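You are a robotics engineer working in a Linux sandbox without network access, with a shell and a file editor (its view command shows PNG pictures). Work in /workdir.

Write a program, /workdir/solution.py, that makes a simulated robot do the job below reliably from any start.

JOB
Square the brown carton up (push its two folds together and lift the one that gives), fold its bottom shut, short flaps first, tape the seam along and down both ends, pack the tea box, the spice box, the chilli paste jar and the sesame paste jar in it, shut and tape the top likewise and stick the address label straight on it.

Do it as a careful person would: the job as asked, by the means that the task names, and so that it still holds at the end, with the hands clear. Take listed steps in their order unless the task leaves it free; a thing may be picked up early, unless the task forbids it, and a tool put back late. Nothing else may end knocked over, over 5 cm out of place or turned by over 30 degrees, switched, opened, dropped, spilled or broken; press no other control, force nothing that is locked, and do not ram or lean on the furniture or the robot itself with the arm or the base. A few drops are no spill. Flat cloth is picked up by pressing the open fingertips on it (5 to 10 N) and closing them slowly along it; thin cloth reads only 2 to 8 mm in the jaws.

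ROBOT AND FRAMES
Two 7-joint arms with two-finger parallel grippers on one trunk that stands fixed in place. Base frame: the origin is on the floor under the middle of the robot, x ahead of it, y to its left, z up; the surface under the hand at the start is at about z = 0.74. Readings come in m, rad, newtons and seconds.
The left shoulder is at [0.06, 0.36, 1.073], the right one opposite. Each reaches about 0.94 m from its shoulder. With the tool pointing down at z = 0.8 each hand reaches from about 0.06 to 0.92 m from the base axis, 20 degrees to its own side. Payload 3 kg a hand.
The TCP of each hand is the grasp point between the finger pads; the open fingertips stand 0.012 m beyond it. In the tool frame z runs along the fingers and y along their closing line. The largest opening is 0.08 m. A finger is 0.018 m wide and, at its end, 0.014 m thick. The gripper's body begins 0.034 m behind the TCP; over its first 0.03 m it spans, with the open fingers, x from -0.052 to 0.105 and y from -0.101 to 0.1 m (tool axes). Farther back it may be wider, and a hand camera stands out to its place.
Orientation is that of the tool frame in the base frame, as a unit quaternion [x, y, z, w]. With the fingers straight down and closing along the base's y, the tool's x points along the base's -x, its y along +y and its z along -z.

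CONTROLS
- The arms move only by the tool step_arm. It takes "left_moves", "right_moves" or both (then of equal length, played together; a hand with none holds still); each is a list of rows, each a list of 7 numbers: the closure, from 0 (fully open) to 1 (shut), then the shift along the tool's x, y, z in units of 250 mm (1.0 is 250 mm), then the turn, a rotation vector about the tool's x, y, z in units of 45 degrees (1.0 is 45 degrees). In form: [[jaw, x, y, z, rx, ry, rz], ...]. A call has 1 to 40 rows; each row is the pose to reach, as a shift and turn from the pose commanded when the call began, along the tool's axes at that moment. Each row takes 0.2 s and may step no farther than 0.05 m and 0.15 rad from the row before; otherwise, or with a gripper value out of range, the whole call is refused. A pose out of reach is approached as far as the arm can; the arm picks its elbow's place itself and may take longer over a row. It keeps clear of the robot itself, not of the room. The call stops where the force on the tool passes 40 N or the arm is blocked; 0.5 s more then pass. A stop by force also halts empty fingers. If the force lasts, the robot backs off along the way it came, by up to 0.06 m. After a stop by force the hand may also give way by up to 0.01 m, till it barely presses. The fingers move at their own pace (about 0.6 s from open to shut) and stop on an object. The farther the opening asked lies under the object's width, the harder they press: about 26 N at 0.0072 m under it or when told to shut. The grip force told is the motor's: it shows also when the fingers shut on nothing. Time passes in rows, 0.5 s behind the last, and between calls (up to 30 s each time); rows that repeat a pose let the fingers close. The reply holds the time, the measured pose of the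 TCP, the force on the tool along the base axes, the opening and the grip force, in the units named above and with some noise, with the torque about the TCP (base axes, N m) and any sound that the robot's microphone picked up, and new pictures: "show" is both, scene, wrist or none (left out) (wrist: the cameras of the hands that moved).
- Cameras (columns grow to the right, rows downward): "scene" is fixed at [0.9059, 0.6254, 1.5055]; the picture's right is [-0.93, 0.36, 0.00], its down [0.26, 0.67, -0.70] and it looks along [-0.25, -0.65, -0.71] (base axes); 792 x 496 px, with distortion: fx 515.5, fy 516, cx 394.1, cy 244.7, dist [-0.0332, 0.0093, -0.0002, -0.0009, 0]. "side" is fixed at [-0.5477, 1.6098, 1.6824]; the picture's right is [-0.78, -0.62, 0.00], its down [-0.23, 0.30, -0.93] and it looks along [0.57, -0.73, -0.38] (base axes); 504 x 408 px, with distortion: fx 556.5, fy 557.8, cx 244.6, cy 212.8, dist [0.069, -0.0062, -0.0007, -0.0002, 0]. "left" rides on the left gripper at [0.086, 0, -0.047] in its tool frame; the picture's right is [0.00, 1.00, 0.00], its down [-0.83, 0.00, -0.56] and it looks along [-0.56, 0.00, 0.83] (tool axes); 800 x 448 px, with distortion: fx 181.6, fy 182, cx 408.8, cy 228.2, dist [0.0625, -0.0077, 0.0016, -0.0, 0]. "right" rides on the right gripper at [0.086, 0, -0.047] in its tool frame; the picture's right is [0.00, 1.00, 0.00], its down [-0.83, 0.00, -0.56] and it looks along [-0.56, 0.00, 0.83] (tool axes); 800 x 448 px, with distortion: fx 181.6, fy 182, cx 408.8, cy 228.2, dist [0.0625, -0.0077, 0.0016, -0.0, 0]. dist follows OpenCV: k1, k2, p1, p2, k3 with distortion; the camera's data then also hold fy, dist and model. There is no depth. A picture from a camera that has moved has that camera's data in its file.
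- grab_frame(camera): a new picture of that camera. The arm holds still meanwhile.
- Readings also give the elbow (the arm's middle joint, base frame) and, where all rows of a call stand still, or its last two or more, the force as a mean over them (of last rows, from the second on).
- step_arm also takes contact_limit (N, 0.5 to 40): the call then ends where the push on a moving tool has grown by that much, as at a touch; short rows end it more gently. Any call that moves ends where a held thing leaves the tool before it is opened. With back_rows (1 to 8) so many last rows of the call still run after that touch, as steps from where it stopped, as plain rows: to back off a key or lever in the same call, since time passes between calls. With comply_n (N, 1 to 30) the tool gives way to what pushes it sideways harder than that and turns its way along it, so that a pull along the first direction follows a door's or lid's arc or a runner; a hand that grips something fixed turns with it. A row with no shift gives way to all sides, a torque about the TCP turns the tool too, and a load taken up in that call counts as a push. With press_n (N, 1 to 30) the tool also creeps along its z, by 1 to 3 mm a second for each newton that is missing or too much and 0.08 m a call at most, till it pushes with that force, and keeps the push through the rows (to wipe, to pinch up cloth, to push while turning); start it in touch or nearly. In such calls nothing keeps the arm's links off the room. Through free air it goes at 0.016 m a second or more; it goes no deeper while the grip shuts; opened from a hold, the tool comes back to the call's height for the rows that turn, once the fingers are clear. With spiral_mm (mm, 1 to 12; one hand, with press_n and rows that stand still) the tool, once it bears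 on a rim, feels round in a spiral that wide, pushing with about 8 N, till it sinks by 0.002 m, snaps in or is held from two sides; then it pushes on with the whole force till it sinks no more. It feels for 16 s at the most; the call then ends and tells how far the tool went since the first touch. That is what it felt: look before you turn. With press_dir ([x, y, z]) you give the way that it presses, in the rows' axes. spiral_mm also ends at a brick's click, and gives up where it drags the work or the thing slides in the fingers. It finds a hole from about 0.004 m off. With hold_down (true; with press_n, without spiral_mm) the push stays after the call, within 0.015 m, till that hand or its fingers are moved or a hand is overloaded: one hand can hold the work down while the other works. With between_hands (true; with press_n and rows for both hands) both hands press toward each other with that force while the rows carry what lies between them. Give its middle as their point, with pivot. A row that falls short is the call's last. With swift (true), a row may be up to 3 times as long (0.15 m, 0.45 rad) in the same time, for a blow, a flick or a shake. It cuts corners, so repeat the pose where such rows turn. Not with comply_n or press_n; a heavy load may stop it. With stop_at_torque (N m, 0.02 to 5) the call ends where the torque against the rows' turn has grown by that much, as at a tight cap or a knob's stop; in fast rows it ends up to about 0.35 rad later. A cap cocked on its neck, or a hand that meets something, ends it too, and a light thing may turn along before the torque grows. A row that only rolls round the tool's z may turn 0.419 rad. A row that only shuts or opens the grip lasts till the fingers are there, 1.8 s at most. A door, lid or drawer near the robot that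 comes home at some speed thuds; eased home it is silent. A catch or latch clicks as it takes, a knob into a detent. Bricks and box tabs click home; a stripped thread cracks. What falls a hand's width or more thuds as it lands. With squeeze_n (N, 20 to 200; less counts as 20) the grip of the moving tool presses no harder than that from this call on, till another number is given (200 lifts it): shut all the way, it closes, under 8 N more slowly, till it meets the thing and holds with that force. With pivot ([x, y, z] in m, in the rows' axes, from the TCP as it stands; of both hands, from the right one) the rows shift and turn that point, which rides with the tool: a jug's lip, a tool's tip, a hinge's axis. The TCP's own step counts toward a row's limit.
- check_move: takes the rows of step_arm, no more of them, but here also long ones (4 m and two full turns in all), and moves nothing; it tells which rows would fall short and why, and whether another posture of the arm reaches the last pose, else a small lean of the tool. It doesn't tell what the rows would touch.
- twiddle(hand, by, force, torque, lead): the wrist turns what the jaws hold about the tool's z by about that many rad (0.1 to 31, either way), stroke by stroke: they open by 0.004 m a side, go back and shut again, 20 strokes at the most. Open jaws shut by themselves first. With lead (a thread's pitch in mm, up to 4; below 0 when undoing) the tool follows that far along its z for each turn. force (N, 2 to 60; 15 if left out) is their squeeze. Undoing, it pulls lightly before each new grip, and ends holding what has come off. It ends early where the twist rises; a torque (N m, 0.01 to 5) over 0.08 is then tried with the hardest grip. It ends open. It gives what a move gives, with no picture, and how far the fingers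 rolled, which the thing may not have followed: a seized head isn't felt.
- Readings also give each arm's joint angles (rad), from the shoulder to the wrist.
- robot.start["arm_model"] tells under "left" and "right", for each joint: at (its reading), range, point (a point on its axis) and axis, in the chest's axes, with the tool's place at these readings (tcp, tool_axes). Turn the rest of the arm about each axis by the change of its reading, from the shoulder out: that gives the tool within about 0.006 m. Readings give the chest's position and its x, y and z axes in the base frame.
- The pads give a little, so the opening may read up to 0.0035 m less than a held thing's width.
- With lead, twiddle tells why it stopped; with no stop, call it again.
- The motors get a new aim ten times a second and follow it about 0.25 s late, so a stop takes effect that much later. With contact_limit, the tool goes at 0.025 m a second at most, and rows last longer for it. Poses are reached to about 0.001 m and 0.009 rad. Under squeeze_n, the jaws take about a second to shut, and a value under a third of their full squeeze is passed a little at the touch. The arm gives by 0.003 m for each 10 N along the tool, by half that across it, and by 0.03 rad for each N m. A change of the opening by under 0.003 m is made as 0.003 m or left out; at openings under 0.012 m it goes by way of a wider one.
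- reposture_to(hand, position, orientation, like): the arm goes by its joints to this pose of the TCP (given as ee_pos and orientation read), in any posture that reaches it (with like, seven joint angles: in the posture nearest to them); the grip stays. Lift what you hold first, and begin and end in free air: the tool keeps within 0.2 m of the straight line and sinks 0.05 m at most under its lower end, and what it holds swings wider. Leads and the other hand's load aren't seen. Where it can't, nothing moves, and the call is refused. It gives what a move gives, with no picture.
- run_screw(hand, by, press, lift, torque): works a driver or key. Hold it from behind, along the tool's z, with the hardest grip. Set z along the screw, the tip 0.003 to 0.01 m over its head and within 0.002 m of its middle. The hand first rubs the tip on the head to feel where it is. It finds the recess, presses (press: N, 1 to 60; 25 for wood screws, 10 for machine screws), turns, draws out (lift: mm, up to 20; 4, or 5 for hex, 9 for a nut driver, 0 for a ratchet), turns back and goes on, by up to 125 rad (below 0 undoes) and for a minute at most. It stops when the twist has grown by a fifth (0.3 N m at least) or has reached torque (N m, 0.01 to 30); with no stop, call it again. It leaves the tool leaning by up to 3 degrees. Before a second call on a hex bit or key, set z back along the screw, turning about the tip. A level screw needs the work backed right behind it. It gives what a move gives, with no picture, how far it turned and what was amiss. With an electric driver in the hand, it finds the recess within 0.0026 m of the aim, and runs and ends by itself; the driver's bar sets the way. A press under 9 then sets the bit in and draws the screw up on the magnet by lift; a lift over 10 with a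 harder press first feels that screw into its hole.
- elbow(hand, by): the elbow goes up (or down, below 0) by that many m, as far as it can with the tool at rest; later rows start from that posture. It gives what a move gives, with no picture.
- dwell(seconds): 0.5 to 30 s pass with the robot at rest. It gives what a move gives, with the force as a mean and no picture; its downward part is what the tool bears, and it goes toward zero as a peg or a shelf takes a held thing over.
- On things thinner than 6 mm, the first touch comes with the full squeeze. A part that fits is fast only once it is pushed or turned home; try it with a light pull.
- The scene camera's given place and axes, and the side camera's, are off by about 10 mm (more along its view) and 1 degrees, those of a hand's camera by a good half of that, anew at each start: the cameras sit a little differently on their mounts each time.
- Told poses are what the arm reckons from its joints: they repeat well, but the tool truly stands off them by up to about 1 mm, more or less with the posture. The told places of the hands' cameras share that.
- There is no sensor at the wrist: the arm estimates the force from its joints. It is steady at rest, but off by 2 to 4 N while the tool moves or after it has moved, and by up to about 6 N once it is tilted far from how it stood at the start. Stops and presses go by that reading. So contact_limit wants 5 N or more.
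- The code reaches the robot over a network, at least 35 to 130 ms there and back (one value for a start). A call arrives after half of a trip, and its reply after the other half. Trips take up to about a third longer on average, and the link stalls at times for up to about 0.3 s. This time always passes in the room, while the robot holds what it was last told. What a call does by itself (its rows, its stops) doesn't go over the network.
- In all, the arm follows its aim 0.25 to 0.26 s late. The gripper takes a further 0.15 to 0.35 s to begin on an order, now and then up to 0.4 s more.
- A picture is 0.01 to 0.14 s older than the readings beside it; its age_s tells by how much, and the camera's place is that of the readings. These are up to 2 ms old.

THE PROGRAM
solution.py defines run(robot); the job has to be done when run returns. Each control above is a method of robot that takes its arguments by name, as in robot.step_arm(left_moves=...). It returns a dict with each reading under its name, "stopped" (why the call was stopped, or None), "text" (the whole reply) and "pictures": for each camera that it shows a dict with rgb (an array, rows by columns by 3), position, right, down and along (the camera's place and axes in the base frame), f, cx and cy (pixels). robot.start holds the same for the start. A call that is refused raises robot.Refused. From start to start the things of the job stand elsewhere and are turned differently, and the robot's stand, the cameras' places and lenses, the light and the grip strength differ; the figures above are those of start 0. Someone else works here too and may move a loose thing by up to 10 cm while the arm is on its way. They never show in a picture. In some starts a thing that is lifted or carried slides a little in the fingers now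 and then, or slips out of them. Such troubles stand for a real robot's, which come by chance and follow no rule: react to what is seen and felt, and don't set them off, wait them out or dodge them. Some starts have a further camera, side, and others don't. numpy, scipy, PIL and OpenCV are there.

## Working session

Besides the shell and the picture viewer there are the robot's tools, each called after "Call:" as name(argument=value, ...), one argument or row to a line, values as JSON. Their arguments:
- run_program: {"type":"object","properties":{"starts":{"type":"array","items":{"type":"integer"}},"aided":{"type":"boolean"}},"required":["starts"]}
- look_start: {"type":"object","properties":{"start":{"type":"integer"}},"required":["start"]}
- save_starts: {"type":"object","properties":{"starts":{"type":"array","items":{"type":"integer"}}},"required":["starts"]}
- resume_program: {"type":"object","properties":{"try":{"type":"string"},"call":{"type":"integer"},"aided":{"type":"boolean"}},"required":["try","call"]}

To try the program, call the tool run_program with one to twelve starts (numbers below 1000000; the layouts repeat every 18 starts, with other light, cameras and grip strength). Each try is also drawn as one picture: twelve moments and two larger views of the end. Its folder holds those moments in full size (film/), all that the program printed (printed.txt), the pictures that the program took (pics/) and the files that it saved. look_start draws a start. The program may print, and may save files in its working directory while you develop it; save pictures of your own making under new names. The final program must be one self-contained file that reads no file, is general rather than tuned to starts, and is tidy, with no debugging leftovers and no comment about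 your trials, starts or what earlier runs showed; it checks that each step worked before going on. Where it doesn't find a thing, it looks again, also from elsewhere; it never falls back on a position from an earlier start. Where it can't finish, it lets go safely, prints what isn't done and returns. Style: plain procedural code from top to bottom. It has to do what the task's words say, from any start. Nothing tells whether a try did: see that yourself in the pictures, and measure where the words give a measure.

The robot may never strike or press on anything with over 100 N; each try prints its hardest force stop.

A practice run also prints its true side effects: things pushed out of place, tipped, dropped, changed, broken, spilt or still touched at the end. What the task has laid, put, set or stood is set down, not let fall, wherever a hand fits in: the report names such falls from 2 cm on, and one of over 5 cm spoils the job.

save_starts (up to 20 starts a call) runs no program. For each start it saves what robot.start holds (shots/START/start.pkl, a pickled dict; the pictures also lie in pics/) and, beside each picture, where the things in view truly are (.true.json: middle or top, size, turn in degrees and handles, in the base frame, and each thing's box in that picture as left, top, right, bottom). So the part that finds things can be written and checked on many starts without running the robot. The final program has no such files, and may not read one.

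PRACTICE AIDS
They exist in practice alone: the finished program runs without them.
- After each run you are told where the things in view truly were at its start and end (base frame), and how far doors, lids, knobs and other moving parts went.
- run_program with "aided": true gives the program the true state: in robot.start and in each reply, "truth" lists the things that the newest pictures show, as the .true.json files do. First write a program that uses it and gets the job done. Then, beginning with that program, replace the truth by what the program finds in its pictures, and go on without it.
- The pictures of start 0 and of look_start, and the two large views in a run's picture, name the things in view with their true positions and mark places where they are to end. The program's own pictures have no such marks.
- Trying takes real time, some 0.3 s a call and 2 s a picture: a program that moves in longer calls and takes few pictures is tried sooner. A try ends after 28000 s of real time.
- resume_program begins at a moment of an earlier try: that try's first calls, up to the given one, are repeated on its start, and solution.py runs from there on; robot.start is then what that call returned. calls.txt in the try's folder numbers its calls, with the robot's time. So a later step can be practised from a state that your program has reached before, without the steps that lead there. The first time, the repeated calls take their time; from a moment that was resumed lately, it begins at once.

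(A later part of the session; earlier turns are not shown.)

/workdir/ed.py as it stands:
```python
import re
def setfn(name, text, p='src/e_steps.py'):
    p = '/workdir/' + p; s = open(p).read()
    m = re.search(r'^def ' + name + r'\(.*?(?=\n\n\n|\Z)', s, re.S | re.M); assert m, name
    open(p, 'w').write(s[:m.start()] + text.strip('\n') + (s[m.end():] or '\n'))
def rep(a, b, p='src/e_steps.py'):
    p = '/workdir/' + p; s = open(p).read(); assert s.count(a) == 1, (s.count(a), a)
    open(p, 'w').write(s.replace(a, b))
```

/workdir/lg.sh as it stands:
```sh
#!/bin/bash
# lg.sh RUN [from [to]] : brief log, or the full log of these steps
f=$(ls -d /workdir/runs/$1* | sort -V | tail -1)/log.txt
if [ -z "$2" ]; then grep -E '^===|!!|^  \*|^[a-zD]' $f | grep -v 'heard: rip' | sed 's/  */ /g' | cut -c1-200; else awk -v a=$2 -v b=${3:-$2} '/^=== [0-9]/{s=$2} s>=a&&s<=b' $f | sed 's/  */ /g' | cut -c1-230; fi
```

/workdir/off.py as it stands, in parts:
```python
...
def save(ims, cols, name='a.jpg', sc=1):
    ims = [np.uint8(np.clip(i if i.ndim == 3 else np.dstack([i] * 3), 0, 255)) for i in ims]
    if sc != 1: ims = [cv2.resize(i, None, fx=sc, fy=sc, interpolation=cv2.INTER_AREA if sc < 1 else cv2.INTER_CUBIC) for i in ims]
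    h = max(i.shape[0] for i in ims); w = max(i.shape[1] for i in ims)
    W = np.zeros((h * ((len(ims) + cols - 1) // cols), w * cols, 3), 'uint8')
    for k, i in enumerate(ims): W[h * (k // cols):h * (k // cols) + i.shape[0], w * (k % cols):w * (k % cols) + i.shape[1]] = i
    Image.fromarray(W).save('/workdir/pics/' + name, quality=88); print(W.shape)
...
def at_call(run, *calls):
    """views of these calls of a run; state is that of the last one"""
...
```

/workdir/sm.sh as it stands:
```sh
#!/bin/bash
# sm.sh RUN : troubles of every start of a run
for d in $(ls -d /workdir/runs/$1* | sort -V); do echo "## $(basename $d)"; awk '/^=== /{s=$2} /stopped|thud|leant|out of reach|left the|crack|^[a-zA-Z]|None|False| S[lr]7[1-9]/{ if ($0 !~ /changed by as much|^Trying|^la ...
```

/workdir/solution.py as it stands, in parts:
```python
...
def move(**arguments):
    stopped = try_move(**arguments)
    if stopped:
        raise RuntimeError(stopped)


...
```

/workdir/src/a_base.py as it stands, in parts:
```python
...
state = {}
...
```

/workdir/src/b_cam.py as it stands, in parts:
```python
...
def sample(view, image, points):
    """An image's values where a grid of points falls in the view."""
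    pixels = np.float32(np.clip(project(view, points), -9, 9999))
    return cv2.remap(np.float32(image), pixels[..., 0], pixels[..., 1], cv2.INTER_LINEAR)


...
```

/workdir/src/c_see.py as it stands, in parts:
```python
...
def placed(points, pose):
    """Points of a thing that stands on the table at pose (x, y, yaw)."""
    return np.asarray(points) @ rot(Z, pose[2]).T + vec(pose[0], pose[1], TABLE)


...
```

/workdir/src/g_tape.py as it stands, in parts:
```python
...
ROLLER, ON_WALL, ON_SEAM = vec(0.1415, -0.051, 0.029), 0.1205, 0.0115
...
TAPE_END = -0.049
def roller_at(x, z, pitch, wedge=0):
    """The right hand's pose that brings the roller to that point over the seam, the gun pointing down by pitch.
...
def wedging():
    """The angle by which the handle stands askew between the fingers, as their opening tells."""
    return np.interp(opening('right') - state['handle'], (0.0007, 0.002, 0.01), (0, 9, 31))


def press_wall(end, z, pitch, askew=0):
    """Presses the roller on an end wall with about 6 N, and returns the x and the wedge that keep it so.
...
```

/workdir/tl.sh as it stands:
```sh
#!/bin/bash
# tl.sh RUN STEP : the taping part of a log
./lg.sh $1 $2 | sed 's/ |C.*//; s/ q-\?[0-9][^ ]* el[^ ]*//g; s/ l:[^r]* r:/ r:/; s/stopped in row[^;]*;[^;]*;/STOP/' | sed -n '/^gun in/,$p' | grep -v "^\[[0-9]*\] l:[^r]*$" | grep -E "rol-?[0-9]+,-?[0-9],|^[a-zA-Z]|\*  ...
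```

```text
truly, at the start (base frame, m): brown carton middle [0.684, -0.035, 0.742], turned -100.0 degrees; tea box middle [0.762, 0.162, 0.777], turned -150.0 degrees; brown carton inside top [0.64, -0.027, 0.818], turned -100.0 degrees; spice box middle [0.895, 0.31, 0.775], turned 91.0 degrees; chilli paste jar middle [0.892, 0.162, 0.777], turned 124.0 degrees; sesame paste jar middle [0.625, 0.204, 0.773], turned 93.0 degrees; address label middle [0.946, -0.314, 0.815], turned -88.0 degrees; brown carton back wall middle [0.658, -0.183, 0.751], turned to 178.0 degrees (shut 90.0, open 0.0); brown carton right bottom flap middle [0.569, -0.198, 0.744], turned to -0.0 degrees (shut 90.0, open 0.0); brown carton back bottom flap middle [0.57, -0.167, 0.751], turned to 0.0 degrees (shut 90.0, open 0.0); red tape gun middle [0.691, -0.414, 0.769], turned 21.0 degrees; brown carton back top flap middle [0.745, -0.199, 0.751], turned to 0.0 degrees (shut 90.0, open 0.0); brown carton left bottom flap middle [0.606, 0.009, 0.748], turned to 0.0 degrees (shut 90.0, open 0.0); brown carton left wall middle [0.69, -0.006, 0.748], turned to 2.0 degrees (shut 90.0, open 0.0); brown carton front bottom flap middle [0.597, -0.02, 0.742], turned to 0.0 degrees (shut 90.0, open 0.0); brown carton left top flap middle [0.773, -0.021, 0.748], turned to 0.0 degrees (shut 90.0, open 0.0)
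truly, at the end (base frame, m): brown carton middle [0.601, -0.047, 0.792], turned 178.0 degrees; tea box middle [0.558, 0.067, 0.785], turned -91.0 degrees; brown carton inside top [0.603, 0.03, 0.748], turned 178.0 degrees; spice box middle [0.644, 0.063, 0.782], turned 89.0 degrees; chilli paste jar middle [0.645, -0.007, 0.784], turned -113.0 degrees; sesame paste jar middle [0.556, -0.005, 0.78], turned 6.0 degrees; address label middle [0.6, 0.064, 0.845], turned -92.0 degrees; red tape gun middle [0.695, -0.395, 0.769], turned 21.0 degrees; brown carton back top flap middle [0.597, 0.069, 0.843], turned to 90.2 degrees (shut 90.0, open 0.0); brown carton back wall middle [0.598, 0.107, 0.792], turned to 92.6 degrees (shut 90.0, open 0.0); brown carton right top flap middle [0.531, 0.034, 0.839], turned to 89.9 degrees (shut 90.0, open 0.0); brown carton front top flap middle [0.602, -0.008, 0.843], turned to 90.2 degrees (shut 90.0, open 0.0); brown carton left top flap middle [0.668, 0.027, 0.839], turned to 89.9 degrees (shut 90.0, open 0.0)
truly, parts that move: brown carton back wall turns from 90 (shut) to 0 (open) degrees: 178 at the start, 45 to 178 on the way, 92.6 at the end; brown carton right bottom flap turns from 90 (shut) to 0 (open) degrees: -0 at the start, -0 to 108.3 on the way, 89.7 at the end; brown carton back bottom flap turns from 90 (shut) to 0 (open) degrees: 0 at the start, -0.1 to 90.3 on the way, 90 at the end; brown carton back top flap turns from 90 (shut) to 0 (open) degrees: 0 at the start, -101 to 90.3 on the way, 90.2 at the end; brown carton left bottom flap turns from 90 (shut) to 0 (open) degrees: 0 at the start, 0 to 111 on the way, 89.7 at the end; brown carton left wall turns from 90 (shut) to 0 (open) degrees: 2 at the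 start, 2 to 135 on the way, 87.4 at the end; brown carton front bottom flap turns from 90 (shut) to 0 (open) degrees: 0 at the start, 0 to 90.4 on the way, 90 at the end; brown carton left top flap turns from 90 (shut) to 0 (open) degrees: 0 at the start, -101.3 to 102.5 on the way, 89.9 at the end

start 57: the program ran to its end; ended at 851 s after 342 calls; force stops 0; side effects: none; picture: runs/095_start57/film.png
truly, at the start (base frame, m): brown carton middle [0.545, -0.105, 0.742], turned -90.0 degrees; tea box middle [0.393, 0.08, 0.777], turned 87.0 degrees; brown carton inside top [0.5, -0.105, 0.818], turned -90.0 degrees; spice box middle [0.721, 0.023, 0.775], turned -137.0 degrees; chilli paste jar middle [0.488, 0.046, 0.777], turned -17.0 degrees; sesame paste jar middle [0.704, 0.187, 0.773], turned 86.0 degrees; address label middle [0.75, -0.41, 0.815], turned -90.0 degrees; brown carton back bottom flap middle [0.456, -0.255, 0.751], turned to 0.0 degrees (shut 90.0, open 0.0); brown carton back wall middle [0.545, -0.255, 0.751], turned to 178.0 degrees (shut 90.0, open 0.0); brown carton left wall middle [0.545, -0.075, 0.748], turned to 2.0 degrees (shut 90.0, open 0.0); brown carton left bottom flap middle [0.46, -0.075, 0.748], turned to 0.0 degrees (shut 90.0, open 0.0); brown carton left top flap middle [0.63, -0.075, 0.748], turned to 0.0 degrees (shut 90.0, open 0.0); brown carton back top flap middle [0.634, -0.255, 0.751], turned to 0.0 degrees (shut 90.0, open 0.0); brown carton front bottom flap middle [0.456, -0.105, 0.742], turned to 0.0 degrees (shut 90.0, open 0.0); brown carton front top flap middle [0.634, -0.105, 0.742], turned to 0.0 degrees (shut 90.0, open 0.0); red tape gun middle [0.579, -0.548, 0.769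], turned 5.0 degrees
truly, at the end (base frame, m): brown carton middle [0.584, -0.046, 0.792], turned 180.0 degrees; tea box middle [0.538, 0.065, 0.785], turned 91.0 degrees; brown carton inside top [0.584, 0.031, 0.748], turned 180.0 degrees; spice box middle [0.623, 0.065, 0.782], turned -89.0 degrees; chilli paste jar middle [0.627, -0.007, 0.784], turned -8.0 degrees; sesame paste jar middle [0.539, -0.008, 0.78], turned -8.0 degrees; address label middle [0.579, 0.064, 0.845], turned -90.0 degrees; red tape gun middle [0.576, -0.529, 0.769], turned 5.0 degrees; brown carton back top flap middle [0.577, 0.069, 0.843], turned to 90.2 degrees (shut 90.0, open 0.0); label feeder middle [0.776, -0.41, 0.777], turned -90.0 degrees; brown carton back wall middle [0.577, 0.108, 0.792], turned to 92.6 degrees (shut 90.0, open 0.0); brown carton right top flap middle [0.512, 0.032, 0.839], turned to 89.9 degrees (shut 90.0, open 0.0); brown carton left top flap middle [0.649, 0.029, 0.839], turned to 89.9 degrees (shut 90.0, open 0.0); brown carton front top flap middle [0.584, -0.008, 0.843], turned to 90.2 degrees (shut 90.0, open 0.0)
truly, parts that move: brown carton back bottom flap turns from 90 (shut) to 0 (open) degrees: 0 at the start, 0 to 90.3 on the way, 90 at the end; brown carton back wall turns from 90 (shut) to 0 (open) degrees: 178 at the start, 45.1 to 178 on the way, 92.6 at the end; brown carton left wall turns from 90 (shut) to 0 (open) degrees: 2 at the start, 2 to 134.9 on the way, 87.4 at the end; brown carton left bottom flap turns from 90 (shut) to 0 (open) degrees: 0 at the start, 0 to 111 on the way, 89.7 at the end; brown carton left top flap turns from 90 (shut) to 0 (open) degrees: 0 at the start, -101.7 to 102.5 on the way, 89.9 at the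 end; brown carton back top flap turns from 90 (shut) to 0 (open) degrees: 0 at the start, -100.1 to 90.3 on the way, 90.2 at the end; brown carton front bottom flap turns from 90 (shut) to 0 (open) degrees: 0 at the start, 0 to 90.4 on the way, 90 at the end; brown carton front top flap turns from 90 (shut) to 0 (open) degrees: 0 at the start, -101.3 to 90.3 on the way, 90.2 at the end

start 58: the program ran to its end; ended at 816 s after 340 calls; force stops 0; side effects: none; picture: runs/095_start58/film.png
truly, at the start (base frame, m): brown carton middle [0.642, 0.007, 0.742], turned -78.0 degrees; tea box middle [0.889, 0.156, 0.777], turned -61.0 degrees; brown carton inside top [0.599, -0.003, 0.818], turned -78.0 degrees; spice box middle [0.777, 0.207, 0.775], turned -36.0 degrees; chilli paste jar middle [0.675, 0.218, 0.777], turned -146.0 degrees; sesame paste jar middle [0.57, 0.171, 0.773], turned 110.0 degrees; address label middle [0.929, -0.334, 0.815], turned -91.0 degrees; brown carton left bottom flap middle [0.553, 0.018, 0.748], turned to 0.0 degrees (shut 90.0, open 0.0); brown carton back bottom flap middle [0.588, -0.159, 0.751], turned to 0.0 degrees (shut 90.0, open 0.0); brown carton left wall middle [0.636, 0.036, 0.748], turned to 2.0 degrees (shut 90.0, open 0.0); brown carton back wall middle [0.675, -0.14, 0.751], turned to 178.0 degrees (shut 90.0, open 0.0); brown carton front bottom flap middle [0.556, -0.012, 0.742], turned to 0.0 degrees (shut 90.0, open 0.0); brown carton left top flap middle [0.719, 0.054, 0.748], turned to 0.0 degrees (shut 90.0, open 0.0); brown carton back top flap middle [0.761, -0.121, 0.751], turned to 0.0 degrees (shut 90.0, open 0.0); brown carton front top flap middle [0.729, 0.026,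 0.742], turned to 0.0 degrees (shut 90.0, open 0.0)
truly, at the end (base frame, m): brown carton middle [0.603, -0.046, 0.792], turned 179.0 degrees; tea box middle [0.558, 0.065, 0.785], turned 90.0 degrees; brown carton inside top [0.605, 0.031, 0.748], turned 179.0 degrees; spice box middle [0.644, 0.062, 0.782], turned -91.0 degrees; chilli paste jar middle [0.645, -0.009, 0.784], turned 125.0 degrees; sesame paste jar middle [0.557, -0.007, 0.78], turned 114.0 degrees; address label middle [0.601, 0.063, 0.845], turned -91.0 degrees; red tape gun middle [0.696, -0.453, 0.769], turned 4.0 degrees; brown carton back top flap middle [0.599, 0.07, 0.843], turned to 90.2 degrees (shut 90.0, open 0.0); brown carton back wall middle [0.6, 0.108, 0.792], turned to 92.6 degrees (shut 90.0, open 0.0); brown carton right top flap middle [0.533, 0.034, 0.839], turned to 89.9 degrees (shut 90.0, open 0.0); brown carton left top flap middle [0.67, 0.028, 0.839], turned to 89.9 degrees (shut 90.0, open 0.0); brown carton front top flap middle [0.604, -0.008, 0.843], turned to 90.2 degrees (shut 90.0, open 0.0)
truly, parts that move: brown carton left bottom flap turns from 90 (shut) to 0 (open) degrees: 0 at the start, 0 to 109.9 on the way, 89.7 at the end; brown carton back bottom flap turns from 90 (shut) to 0 (open) degrees: 0 at the start, 0 to 90.3 on the way, 90 at the end; brown carton left wall turns from 90 (shut) to 0 (open) degrees: 2 at the start, 2 to 135 on the way, 87.4 at the end; brown carton back wall turns from 90 (shut) to 0 (open) degrees: 178 at the start, 45 to 178 on the way, 92.6 at the end; brown carton front bottom flap turns from 90 (shut) to 0 (open) degrees: 0 at the start, 0 to 90.4 on the way, 90 at the end; brown carton left top flap turns from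 90 (shut) to 0 (open) degrees: 0 at the start, -101.5 to 102.5 on the way, 89.9 at the end; brown carton back top flap turns from 90 (shut) to 0 (open) degrees: 0 at the start, -100.7 to 90.3 on the way, 90.2 at the end; brown carton front top flap turns from 90 (shut) to 0 (open) degrees: 0 at the start, -100.9 to 90.3 on the way, 90.2 at the end

start 59: the program ran to its end; ended at 855 s after 359 calls; force stops 0; side effects: none; picture: runs/095_start59/film.png
truly, at the start (base frame, m): brown carton middle [0.595, -0.055, 0.742], turned -90.0 degrees; tea box middle [0.774, 0.159, 0.777], turned 61.0 degrees; brown carton inside top [0.55, -0.055, 0.818], turned -90.0 degrees; spice box middle [0.573, 0.183, 0.775], turned -171.0 degrees; chilli paste jar middle [0.437, 0.126, 0.777], turned -61.0 degrees; sesame paste jar middle [0.687, 0.281, 0.773], turned -143.0 degrees; address label middle [0.8, -0.36, 0.815], turned -90.0 degrees; brown carton back wall middle [0.595, -0.205, 0.751], turned to 178.0 degrees (shut 90.0, open 0.0); brown carton back bottom flap middle [0.506, -0.205, 0.751], turned to 0.0 degrees (shut 90.0, open 0.0); brown carton back top flap middle [0.684, -0.205, 0.751], turned to 0.0 degrees (shut 90.0, open 0.0); red tape gun middle [0.629, -0.498, 0.769], turned 5.0 degrees; brown carton front bottom flap middle [0.506, -0.055, 0.742], turned to 0.0 degrees (shut 90.0, open 0.0); brown carton left wall middle [0.595, -0.025, 0.748], turned to 2.0 degrees (shut 90.0, open 0.0); brown carton front top flap middle [0.684, -0.055, 0.742], turned to 0.0 degrees (shut 90.0, open 0.0); label feeder middle [0.826, -0.36, 0.777], turned -90.0 degrees; brown carton left bottom flap middle [0.51, -0.025, 0.748], turned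 to 0.0 degrees (shut 90.0, open 0.0)
truly, at the end (base frame, m): brown carton middle [0.585, -0.045, 0.792], turned -180.0 degrees; tea box middle [0.538, 0.065, 0.785], turned 91.0 degrees; brown carton inside top [0.584, 0.031, 0.748], turned -180.0 degrees; spice box middle [0.622, 0.064, 0.782], turned -89.0 degrees; chilli paste jar middle [0.627, -0.006, 0.784], turned -61.0 degrees; sesame paste jar middle [0.539, -0.008, 0.78], turned 103.0 degrees; address label middle [0.58, 0.062, 0.845], turned -90.0 degrees; red tape gun middle [0.629, -0.479, 0.769], turned 5.0 degrees; brown carton back top flap middle [0.578, 0.07, 0.843], turned to 90.2 degrees (shut 90.0, open 0.0); brown carton back wall middle [0.577, 0.108, 0.792], turned to 92.6 degrees (shut 90.0, open 0.0); brown carton right top flap middle [0.512, 0.032, 0.839], turned to 89.9 degrees (shut 90.0, open 0.0); label feeder middle [0.826, -0.36, 0.777], turned -90.0 degrees; brown carton left top flap middle [0.65, 0.03, 0.839], turned to 89.9 degrees (shut 90.0, open 0.0); brown carton front top flap middle [0.585, -0.007, 0.843], turned to 90.2 degrees (shut 90.0, open 0.0)
truly, parts that move: brown carton back wall turns from 90 (shut) to 0 (open) degrees: 178 at the start, 45 to 178 on the way, 92.6 at the end; brown carton back bottom flap turns from 90 (shut) to 0 (open) degrees: 0 at the start, 0 to 90.3 on the way, 90 at the end; brown carton back top flap turns from 90 (shut) to 0 (open) degrees: 0 at the start, -100.1 to 90.3 on the way, 90.2 at the end; brown carton front bottom flap turns from 90 (shut) to 0 (open) degrees: 0 at the start, 0 to 90.3 on the way, 90 at the end; brown carton left wall turns from 90 (shut) to 0 (open) degrees: 2 at the start, 2 to 135 on the way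, 87.4 at the end; brown carton front top flap turns from 90 (shut) to 0 (open) degrees: 0 at the start, -101 to 90.3 on the way, 90.2 at the end; brown carton left bottom flap turns from 90 (shut) to 0 (open) degrees: 0 at the start, 0 to 110.1 on the way, 89.7 at the end; brown carton left top flap turns from 90 (shut) to 0 (open) degrees: 0 at the start, -101.6 to 102.5 on the way, 89.9 at the end

start 60: the program ran to its end; ended at 842 s after 340 calls; force stops 0; side effects: none; picture: runs/095_start60/film.png
truly, at the start (base frame, m): brown carton middle [0.577, 0.01, 0.742], turned -83.0 degrees; tea box middle [0.406, 0.295, 0.777], turned -156.0 degrees; brown carton inside top [0.532, 0.004, 0.818], turned -83.0 degrees; spice box middle [0.574, 0.203, 0.775], turned -110.0 degrees; chilli paste jar middle [0.409, 0.186, 0.777], turned 53.0 degrees; sesame paste jar middle [0.662, 0.21, 0.773], turned -99.0 degrees; address label middle [0.771, -0.308, 0.815], turned -88.0 degrees; brown carton back top flap middle [0.684, -0.128, 0.751], turned to 0.0 degrees (shut 90.0, open 0.0); brown carton back wall middle [0.596, -0.139, 0.751], turned to 178.0 degrees (shut 90.0, open 0.0); brown carton back bottom flap middle [0.507, -0.15, 0.751], turned to 0.0 degrees (shut 90.0, open 0.0); label feeder middle [0.797, -0.307, 0.777], turned -88.0 degrees; brown carton front top flap middle [0.665, 0.021, 0.742], turned to 0.0 degrees (shut 90.0, open 0.0); brown carton left top flap middle [0.657, 0.051, 0.748], turned to 0.0 degrees (shut 90.0, open 0.0); brown carton left wall middle [0.573, 0.04, 0.748], turned to 2.0 degrees (shut 90.0, open 0.0); brown carton front bottom flap middle [0.489, -0.001, 0.742], turned to 0.0 degrees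 (shut 90.0, open 0.0); carton leaflet middle [0.877, 0.043, 0.873], turned -93.0 degrees
truly, at the end (base frame, m): brown carton middle [0.583, -0.045, 0.792], turned -180.0 degrees; tea box middle [0.538, 0.065, 0.785], turned 91.0 degrees; brown carton inside top [0.583, 0.032, 0.748], turned -180.0 degrees; spice box middle [0.621, 0.065, 0.782], turned -89.0 degrees; chilli paste jar middle [0.624, -0.006, 0.784], turned 57.0 degrees; sesame paste jar middle [0.537, -0.007, 0.78], turned -114.0 degrees; address label middle [0.579, 0.064, 0.845], turned -90.0 degrees; red tape gun middle [0.618, -0.441, 0.769], turned 0.0 degrees; brown carton back top flap middle [0.577, 0.071, 0.843], turned to 90.2 degrees (shut 90.0, open 0.0); brown carton back wall middle [0.577, 0.109, 0.792], turned to 92.4 degrees (shut 90.0, open 0.0); label feeder middle [0.797, -0.307, 0.777], turned -88.0 degrees; brown carton right top flap middle [0.511, 0.033, 0.839], turned to 89.9 degrees (shut 90.0, open 0.0); brown carton left top flap middle [0.649, 0.031, 0.839], turned to 89.9 degrees (shut 90.0, open 0.0); brown carton front top flap middle [0.583, -0.007, 0.843], turned to 90.2 degrees (shut 90.0, open 0.0)
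truly, parts that move: brown carton back top flap turns from 90 (shut) to 0 (open) degrees: 0 at the start, -101.4 to 90.3 on the way, 90.2 at the end; brown carton back wall turns from 90 (shut) to 0 (open) degrees: 178 at the start, 45 to 178 on the way, 92.4 at the end; brown carton back bottom flap turns from 90 (shut) to 0 (open) degrees: 0 at the start, 0 to 90.3 on the way, 90 at the end; brown carton front top flap turns from 90 (shut) to 0 (open) degrees: 0 at the start, -100.5 to 90.3 on the way, 90.2 at the end; brown carton left top flap turns from 90 (shut) to 0 (open) degrees: 0 at the start, -101.9 to 102.5 on the way, 89.9 at the end; brown carton left wall turns from 90 (shut) to 0 (open) degrees: 2 at the start, 2 to 135 on the way, 87.6 at the end; brown carton front bottom flap turns from 90 (shut) to 0 (open) degrees: 0 at the start, 0 to 90.3 on the way, 90 at the end; brown carton left bottom flap turns from 90 (shut) to 0 (open) degrees: 0 at the start, 0 to 110.2 on the way, 89.7 at the end

start 61: the program ran to its end; ended at 841 s after 336 calls; force stops 0; side effects: none; picture: runs/095_start61/film.png
truly, at the start (base frame, m): brown carton middle [0.52, 0.027, 0.742], turned -2.0 degrees; tea box middle [0.438, 0.341, 0.777], turned -123.0 degrees; brown carton inside top [0.518, -0.017, 0.818], turned -2.0 degrees; spice box middle [0.753, 0.223, 0.775], turned -30.0 degrees; chilli paste jar middle [0.63, 0.232, 0.777], turned -170.0 degrees; sesame paste jar middle [0.513, 0.245, 0.773], turned -112.0 degrees; address label middle [0.714, -0.24, 0.815], turned -102.0 degrees; brown carton back bottom flap middle [0.666, -0.067, 0.751], turned to 0.0 degrees (shut 90.0, open 0.0); label feeder middle [0.74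, -0.245, 0.777], turned -102.0 degrees; brown carton front bottom flap middle [0.516, -0.061, 0.742], turned to 0.0 degrees (shut 90.0, open 0.0); brown carton back wall middle [0.67, 0.022, 0.751], turned to 178.0 degrees (shut 90.0, open 0.0); brown carton left bottom flap middle [0.487, -0.056, 0.748], turned to 0.0 degrees (shut 90.0, open 0.0); brown carton back top flap middle [0.673, 0.111, 0.751], turned to 0.0 degrees (shut 90.0, open 0.0); brown carton left wall middle [0.49, 0.029, 0.748], turned to 2.0 degrees (shut 90.0, open 0.0); brown carton front top flap middle [0.523, 0.116, 0.742], turned to 0.0 degrees (shut 90.0, open 0.0); brown carton right top flap middle [0.703, 0.105, 0.744], turned to -0.0 degrees (shut 90.0, open 0.0)
truly, at the end (base frame, m): brown carton middle [0.585, -0.046, 0.792], turned -180.0 degrees; tea box middle [0.539, 0.065, 0.785], turned -89.0 degrees; brown carton inside top [0.584, 0.031, 0.748], turned -180.0 degrees; spice box middle [0.623, 0.064, 0.782], turned -89.0 degrees; chilli paste jar middle [0.625, -0.007, 0.784], turned -158.0 degrees; sesame paste jar middle [0.538, -0.008, 0.78], turned -101.0 degrees; address label middle [0.578, 0.063, 0.845], turned -89.0 degrees; red tape gun middle [0.617, -0.401, 0.769], turned 8.0 degrees; brown carton back top flap middle [0.578, 0.069, 0.843], turned to 90.2 degrees (shut 90.0, open 0.0); label feeder middle [0.739, -0.246, 0.777], turned -101.0 degrees; brown carton back wall middle [0.578, 0.107, 0.792], turned to 92.6 degrees (shut 90.0, open 0.0); brown carton right top flap middle [0.512, 0.032, 0.839], turned to 89.9 degrees (shut 90.0, open 0.0); brown carton left top flap middle [0.65, 0.029, 0.839], turned to 89.9 degrees (shut 90.0, open 0.0); brown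 carton front top flap middle [0.584, -0.008, 0.843], turned to 90.2 degrees (shut 90.0, open 0.0)
truly, parts that move: brown carton back bottom flap turns from 90 (shut) to 0 (open) degrees: 0 at the start, 0 to 90.3 on the way, 90 at the end; brown carton front bottom flap turns from 90 (shut) to 0 (open) degrees: 0 at the start, 0 to 90.3 on the way, 90 at the end; brown carton back wall turns from 90 (shut) to 0 (open) degrees: 178 at the start, 45 to 178 on the way, 92.6 at the end; brown carton left bottom flap turns from 90 (shut) to 0 (open) degrees: 0 at the start, 0 to 111.4 on the way, 89.7 at the end; brown carton back top flap turns from 90 (shut) to 0 (open) degrees: 0 at the start, -100.9 to 90.3 on the way, 90.2 at the end; brown carton left wall turns from 90 (shut) to 0 (open) degrees: 2 at the start, 2 to 135 on the way, 87.4 at the end; brown carton front top flap turns from 90 (shut) to 0 (open) degrees: 0 at the start, -100.5 to 90.3 on the way, 90.2 at the end; brown carton right top flap turns from 90 (shut) to 0 (open) degrees: -0 at the start, -102 to 97.9 on the way, 89.9 at the end
```

```bash
cd /workdir; ./sm.sh 095 150 8
```

```text
## 095_start50
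8: tape444446666666677000317777777777
8: failed tape_seam:1850 < go:2102 RuntimeError: the tape has gaps
19: label stuck [1. 0. 0.9] 0.92
## 095_start51
18: tape444557777777777000397777778777
18: failed tape_seam:1850 < go:2102 RuntimeError: the tape has gaps
19: label stuck [-1.9 0.3 0.1] 0.92
## 095_start52
19: label stuck [-0.3 0.4 0.1] 0.92
## 095_start53
19: label stuck [-0.7 -1.1 -0.3] 0.92
## 095_start54
19: label stuck [ 1.4 -0.3 -0.1] 0.92
## 095_start55
19: label stuck [-0.9 -1.7 0.1] 0.92
## 095_start56
1: [43] l:666,394,824 e99,-232,-0 F-1,-0,0 w32 !!stopped in row 10 (left hand): the held thing left the tool; the commanded pose is now the measured o
19: label stuck [ 0.5 -0.1 -0.1] 0.92
## 095_start57
1: * good chilli paste jar None (35 38) true 488,46,777 y-17 t0 
19: label stuck [-0.8 0.6 0.5] 0.92
## 095_start58
19: label stuck [-0.8 -0.4 0.2] 0.92
## 095_start59
14: [230] l:515,527,830 e-99,466,-151 F-0,2,0 w22 !!stopped in row 7 (left hand): the held thing left the tool; the commanded pose is now the measured
14: * packed spice box None (5 0) true 498,606,775 y-90 t0 
19: label stuck [-0.2 -2.2 -0.6] 0.92
## 095_start60
19: label stuck [ 0. -0.5 0.1] 0.92
## 095_start61
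19: label stuck [-2. -0.1 0.5] 0.92
```

```bash
cd /workdir && sed -i 's/\^label lies|/^label lies|^label stuck|/' sm.sh; ./tl.sh 095_start50 8 | sed -n '1p;10,31p'; ./tl.sh 095_start51 18 | sed -n '1p;14,24p'
```

```text
gun in hand [0.7 0.1 3.2] 0.63
[110] e0,0,17 F2,-1,-3 w22 !!rip; stopped in row 6 (right hand): the force on the tool changed by as
slid 6.5 0.0
[112] e0,-1,3 F3,-1,5 w22 !!rip, rip; rol35,-1,11 T0.12 a0.2 
[115] e0,-1,2 F1,0,4 w22 !!rip, rip, rip, rip; rol-100,-1,11 T-0.29 a-0.7 
[117] F3,1,-4 w22 !!rol-123,-1,-8 T0.26 a0.3 
[119] F3,1,-4 w22 !!rol-124,-2,-18 T0.19 a0.2 
[120] e-2,-1,-2 F-4,2,-4 w26 !!rip; rol-102,-2,16 T0.75 a1.0 
[121] e-2,-0,-1 F-4,2,-4 w27 !!rol-98,-2,15 T0.80 a1.3 
[122] e-2,-1,-1 F-3,2,-3 w27 !!rol-97,-1,-14 T0.85 a1.2 
[123] F2,0,-4 w27 !!rol-124,-1,-49 T0.01 a-0.3 
[124] F2,-0,-4 w27 !!rol-123,-2,-16 T0.13 a-0.3 
[125] F-0,1,-3 w27 !!rol-99,-2,19 T0.31 a0.3 
[126] e-2,-1,-2 F-4,2,-3 w27 !!rol-99,-2,-14 T0.54 a0.7 
[127] F1,2,-4 w26 !!rol-124,-2,-49 T0.04 a-0.4 
[128] F2,1,-5 w26 !!rol-123,-2,-16 T-0.09 a-0.4 
[129] e-2,-1,-1 F-2,2,-4 w26 !!rol-100,-2,18 T0.28 a0.5 
[130] e-2,-1,-2 F-6,1,-4 w27 !!rol-98,-2,16 T0.54 a1.1 
[131] e-2,-0,-2 F-3,1,-4 w27 !!rol-97,-1,-15 T0.40 a1.1 
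[132] e-2,-1,-1 F-5,1,-3 w27 !!snap; rol-84,-2,-25 T0.61 a0.8 
[133] e-1,-2,-2 F2,-0,-4 w24 !!rol-140,-2,-50 T0.00 a-0.1 
 * gun 700,-421 5.5 0.0 (178) true 700,-422,769 y5 t0 
tape 4 4 4 4 4 6 6 6 6 6 6 6 6 7 7 0 0 0 3 10 7 7 7 7 7 7 7 7 7 7
gun in hand [2.9 1.1 3.7] 0.57
[287] e0,-0,2 F2,1,5 w22 !!rip, rip, rip, rip; rol-98,1,11 T-0.05 a-1.2 
[289] e-0,-0,-2 F1,2,-3 w22 !!rol-123,-1,-8 T0.58 a0.2 
[291] e0,0,-2 F-0,1,-2 w22 !!rol-123,-0,-17 T0.58 a-0.1 
[292] e-2,0,-2 F-5,1,-4 w26 !!rip; rol-102,-1,14 T1.22 a1.1 
[293] e-3,-1,-2 F-6,1,-1 w27 !!rol-101,-1,-16 T1.41 a1.3 
[294] e0,-0,-2 F1,0,-2 w27 !!rol-123,-1,-49 T0.59 a-0.5 
[295] e-0,0,-2 F0,1,-2 w27 !!rol-123,-0,-17 T0.57 a-0.2 
[296] e-2,0,-2 F-5,1,-2 w27 !!rol-101,-1,15 T1.14 a0.8 
[297] e-3,-0,-3 F-8,1,-3 w27 !!rol-101,-1,-16 T1.22 a0.9 
[298] F0,1,-0 w27 !!rol-122,-0,-48 T0.62 a-0.7 
[299] e0,1,-2 F-0,1,-3 w27 !!rol-123,1,-17 T0.53 a-0.1 
```

```bash
cd /workdir && cat > t1.py <<'E'
exec(open('off.py').read())
import re
ims=[]
for run,k in (('095_start50',0),('095_start51',1),('095_start51',0),('095_start50',2)):
    L=open(f'runs/{run}/log.txt').read().split('\n')
    i=[j for j,l in enumerate(L) if l.startswith('tape ')][k]
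    n=int(re.match(r'\[(\d+)',L[i-1]).group(1))
    parts=[]
    for c,end in ((n,-1),(n-2,1)):
        v,=at_call(run,c)
        line=[(0.108,z) for z in np.arange(-0.075,0,0.0003)]+[(x,0) for x in np.arange(0.108,0,-0.0003)]
        P=np.array([[(end*x,y,z) for x,z in line[::-end]] for y in np.arange(0.036,-0.036,-0.0003)])
        parts.append(sample(v,v['rgb'],placed(P+Z*(state['carton']['middle']+.0527),state['carton']['pose'])))
    im=np.hstack(parts); ims.append(255*(im/np.percentile(im,99))**.9)
save(ims,1)
E
python3 t1.py
```

```text
(960, 1220, 3)
```

View /workdir/pics/a.jpg

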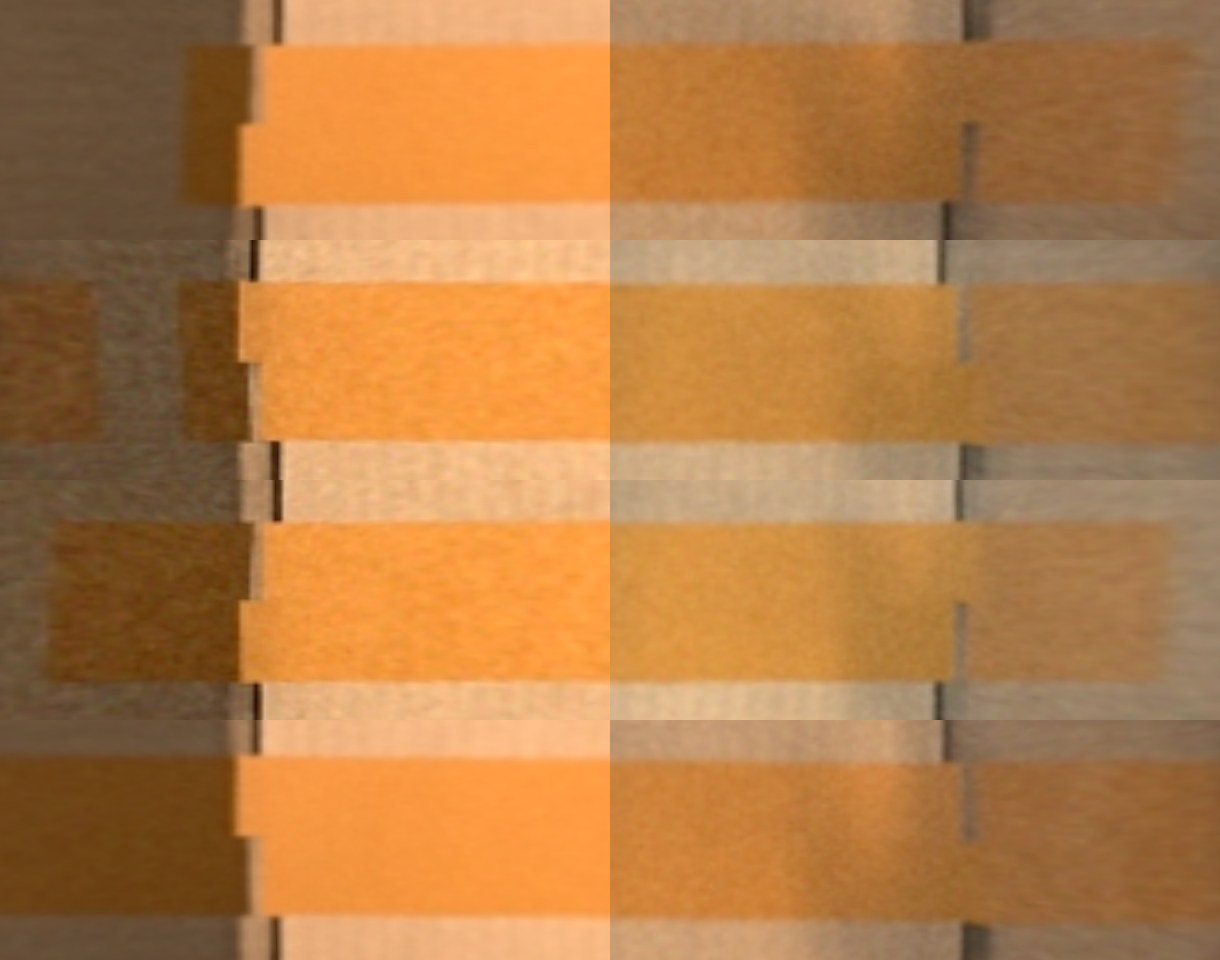

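```bash
cd /workdir && ls && grep -n "def roll_tape" -A140 src/g_tape.py
```

```text
__pycache__
b.py
cam.py
cart.py
cartons.py
dev
dl.sh
e_tmp.py
ed.py
ends.py
fall.py
fin.py
goods.py
gp.py
gunr.py
keep
kin.py
layouts.pkl
lg.sh
mk.py
mk.sh
mont.py
mounts.pkl
o1.txt
o2.txt
off.py
out.sh
pics
rl.sh
runs
shots
sm.sh
snd.sh
solution.py
src
start0
t1.py
t2.py
t3.py
t4.py
t5.py
t6.py
tipv.py
tl.sh
truth.py
x1.py
x2.py
x3.py
x4.py
x5.py
x6.py
x7.py
x8.py
341:def roll_tape():
342-    """Rolls the tape up the far end, along the seam and down the near end.
343-
344-    The left hand holds the carton down meanwhile, first ahead of the gun and then beside it.
345-    """
346-    yaw, pressed = state['carton']['pose'][2], ON_SEAM - 0.003
347-    ahead = fingertips_on(on_carton(-0.07, 0, -0.006), Z, rot(Z, yaw) @ rot(Y, -3) @ down(), 0.35)
348-
349-    def beside(x, lean, rise=0):
350-        return fingertips_on(on_carton(x, 0.055, rise - 0.007), Z, leaning('left', yaw, lean), 0)
351-
352-    move(left=shifted(ahead, Z * 0.08, 0))
353-    move(left=shifted(ahead, Z * 0.03, 0), right=roller_at(0.13, TAPE_END, 95), speed=0.06)
354-    move(left=[shifted(ahead, Z * 0.03)] * 3 + [ahead], speed=0.02)
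355-    if measured('left')[0][2] > ahead[0][2] + 0.0085:
356-        raise RuntimeError('the flaps do not lie flat')
357-    x, wedge = press_wall(1, TAPE_END, 95)
358-    move(right=[roller_at(x, -0.007, 95, wedge + 2), roller_at(ON_WALL + 0.001, -0.007, 95),
359-                roller_at(ON_WALL, 0.014, 95), roller_at(0.102, 0.023, 95)], speed=0.03, turn=0.3)
360-    askew = wedging()
361-    first = 0.102 - 0.0003 * askew
362-    press_seam(first, 95 - askew, askew)
363-    move(left=ahead, speed=0.02)
364-    move(right=[roller_at(x, pressed, 95 - askew, askew) for x in (first, first, 0.035 + 0.003 * askew)], speed=0.03)
365-    move(left=[shifted(ahead, Z * 0.07), shifted(ahead, vec(0, 0.16, 0.07)), shifted(beside(0, 50, 0.07), Y * 0.05), beside(0, 50, 0.03)])
366-    move(left=beside(0, 50), speed=0.03)
367-    move(right=roller_at(-0.1025, pressed, 70, askew), speed=0.04)
368-    move(left=beside(0.04, 50), speed=0.05)
369-    move(right=[roller_at(-0.1025 - 0.02 * cos(angle), 0.018 * sin(angle) - 0.0057, 31 + angle * 0.43, askew)
370-                for angle in range(80, -1, -10)], speed=0.1)
371-    move(left=[beside(0.04, lean) for lean in (42, 34, 26, 18, 10)])
372-    for again in range(3):
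373-        if again:
374-            move(right=roller_at(-ON_WALL - 0.004, TAPE_END, 28), speed=0.03)
375-        x, wedge = press_wall(-1, -0.016, 28, min(askew, wedging()))
376-        move(right=roller_at(x, TAPE_END, 28, wedge - 1), speed=0.03)
377-        if 'rip' in state['reply']['text']:
378-            break
379-    for pitches in (range(36, 52, 5), (55,), (59,), (64,), (70,)):
380-        move(right=[roller_at(x, TAPE_END, pitch, wedge - 1) for pitch in pitches], speed=0.08, hold=1)
381-        if 'snap' in state['reply']['text']:
382-            break
383-    state['rolled'] = True
384-    state['carton']['flaps'].update(left=88, right=88)
385-    move(right=[roller_at(-ON_WALL - 0.004, TAPE_END, 52), roller_at(-0.14, TAPE_END, 50)], speed=0.12)
386-    move(left=[beside(0.04, 10, 0.03), shifted(beside(0, 12, 0.12), Y * 0.16)])
387-    move(right=[beside_carton(-0.14, 50)] + raising_way()[::-1])
388-
389-
390-def tape_is_whole():
391-    """Looks at both ends and tells whether the tape, which is more orange than the card, shows all the way."""
392-    yaw = state['carton']['pose'][2]
393-    contrasts = []
394-    for hand, end, axes in (('left', 1, rot(Y, -15) @ down(-180)), ('right', -1, down())):
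395-        move_both(lambda each: (on_carton(-0.02, 0.24 * SIDE[each], 0.13), leaning(each, 0, 12), 0))
396-        view, = look(**{hand: (on_carton(0.14 * end, 0, 0.09), rot(Z, yaw) @ axes, 0)})
397-        line = [(0.108, z) for z in np.linspace(-0.038, -0.014, 5)] + [(x, 0) for x in np.linspace(0.096, 0, 10)]
398-        points = np.array([[on_carton(end * x, y, z) for y in (-0.009, 0.009, -0.05, 0.05)] for x, z in line])
399-        rgb = sample(view, cv2.GaussianBlur(view['rgb'], (0, 0), 1), points) + 3
400-        warmth = np.log(rgb[..., 0] / rgb[..., 2])
401-        contrasts += list(warmth[:, :2].min(1) - warmth[:, 2:].mean(1))
402-    print('tape', ' '.join('%d' % (10 * max(0, c)) for c in contrasts))
403-    return min(contrasts) > 0.18
404-
405-
406-def retrieve_gun():
407-    """Lays a dropped gun back. If it lies beyond the carton's place, the carton is put right first."""
408-    if on_gun(GUN_OUTLINE, look_at_gun())[:, 0].min() > state['spots']['taping'][0] + 0.12:
409-        look_at_carton()
410-        push_carton('taping')
411-    pick_gun()
412-    return_gun()
413-    look_at_carton()
414-
415-
416-def tape_seam():
417-    """Tapes the upper seam and lays the gun back. After a trouble it goes on with what is left to do."""
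418-    if 'gun home' in state and ('rolled' in state or not stands_at('taping')):
419-        retrieve_gun()
420-    if 'rolled' not in state:
421-        push_carton('taping')
422-        if min(state['carton']['flaps'][flap] for flap in HANDS) < 37:
423-            gather_flaps(HANDS, 95)
424-        pick_gun()
425-        inspect_gun()
426-        roll_tape()
427-        return_gun()
428-        look_at_carton(HANDS)
429-    push_carton('taping', 3)
430-    del state['rolled']
431-    if not tape_is_whole():
432-        raise RuntimeError('the tape has gaps')
433-    check_flaps(HANDS, 88, 20)
434-
435-
436-# ---------------------------------------------------------------- the label
437-
438-# From the label's middle to the right hand's grasp point, and from the seam to the label's middle on the carton.
439-LABEL_GRIP, LABEL_ASIDE = vec(-0.059, 0.018, 0), 0.032
440-
441-
442-def holding_label(along, point, yaw, slope, jaw=1):
443-    """The right hand's pose that brings a spot on the unbent label's middle line to that point.
444-
445-    The hand reaches in a little from the left, as the gun may lie before the feeder.
446-    """
447-    frame = rot(Z, yaw) @ rot(Y, slope)
448-    return point + frame @ (LABEL_GRIP - X * along), frame @ rot(Z, -25) @ rot(Y, -90) @ down(90), jaw
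449-
450-
451-def pick_label():
452-    """Pinches the label's overhanging end and peels it off the feeder."""
453-    for _ in range(3):
454-        around = state['places']['label']
455-        pose = find_label(look(right=(placed((-0.06, 0, 0.17), around), down(around[2]) @ rot(Y, -25), 0)), around, 0.03)
456-        if pose is not None:
457-            break
458-        seek('right', 'label', lambda views, place: find_label(views, place, 0.2))
459-    else:
460-        raise RuntimeError('the label is not to be seen on its feeder')
461-    state['places']['label'] = pose
462-
463-    def pinch(inset, rise, jaw):
464-        return holding_label(-0.046, placed((inset - 0.057, 0, 0.075 + rise), pose), pose[2], 40, jaw)
465-
466-    move(right=pinch(-0.014, 0.1, 0.6))
467-    move(right=[pinch(-0.014, -0.002, 0.6), pinch(0.013, -0.002, 0.6)], speed=0.05)
468-    move(right=[pinch(0.013, 0.007, 0.85)] * 5 + [pinch(0.015, 0.015, 1)], hold=5, squeeze_n=200)
469-    move(right=pinch(0.021, 0.08, 1), speed=0.05)
470-    move(right=pinch(0, 0.2, 1))
471-
472-
473-def bent_label(pose):
474-    """The strips of the label that lies with its far end on the carton and curves up to the fingers."""
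475-    slopes = np.clip(np.degrees((np.arange(0.5, 6) * 0.019 - 0.035) / 0.064), 0, 56)
476-    line = np.cumsum([vec(0.057, 0, 0.1054)] + [vec(-cos(slope), 0, sin(slope)) * 0.019 for slope in slopes], 0)
477-    return [placed([point + Y * y for point in pair for y in (-0.038, 0.038)], pose) for pair in zip(line, line[1:])]
478-
479-
480-def lay_label():
481-    """Lays the label's free end on the carton, and lifts and lays it anew till the left camera sees it lie straight."""
```

```bash
cd /workdir && cp src/g_tape.py keep/g_tape_095.py && cat > e_tmp.py <<'EOF'
from ed import *
rep("""    for again in range(3):
        if again:
            move(right=roller_at(-ON_WALL - 0.004, TAPE_END, 28), speed=0.03)
        x, wedge = press_wall(-1, -0.016, 28, min(askew, wedging()))
        move(right=roller_at(x, TAPE_END, 28, wedge - 1), speed=0.03)
        if 'rip' in state['reply']['text']:
            break
""","""    x, wedge = press_wall(-1, -0.016, 28, min(askew, wedging()))
    move(right=roller_at(x, TAPE_END, 28, wedge - 1), speed=0.03)
""",'src/g_tape.py')
EOF
python3 e_tmp.py && cat fin.py && python3 fin.py && wc solution.py && grep -n "print(" solution.py
```

```text
"""builds the final solution.py"""
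import glob, re, py_compile
s = ''.join(open(f).read() for f in sorted(glob.glob('/workdir/src/*.py')))
drop = re.compile(r"state\['note'\]|print\('(gun in hand|slid|tape|label lies|label stuck|DEV)[^']*',|lambda: None\),")
s = ''.join(l for l in s.splitlines(True) if not drop.search(l))
open('/workdir/solution.py', 'w').write(s); py_compile.compile('/workdir/solution.py', doraise=True); print(len(s.splitlines()), 'lines')
2019 lines
 2019 12658 99615 solution.py
2012:                print(f'Trying again to {name}: {trouble}.')
2015:            print(f'Could not {name}: {trouble}. Not done:', '; '.join(name for name, _ in STEPS[index:]) + '.')
2018:        print('The carton is packed, taped and labelled.')
```

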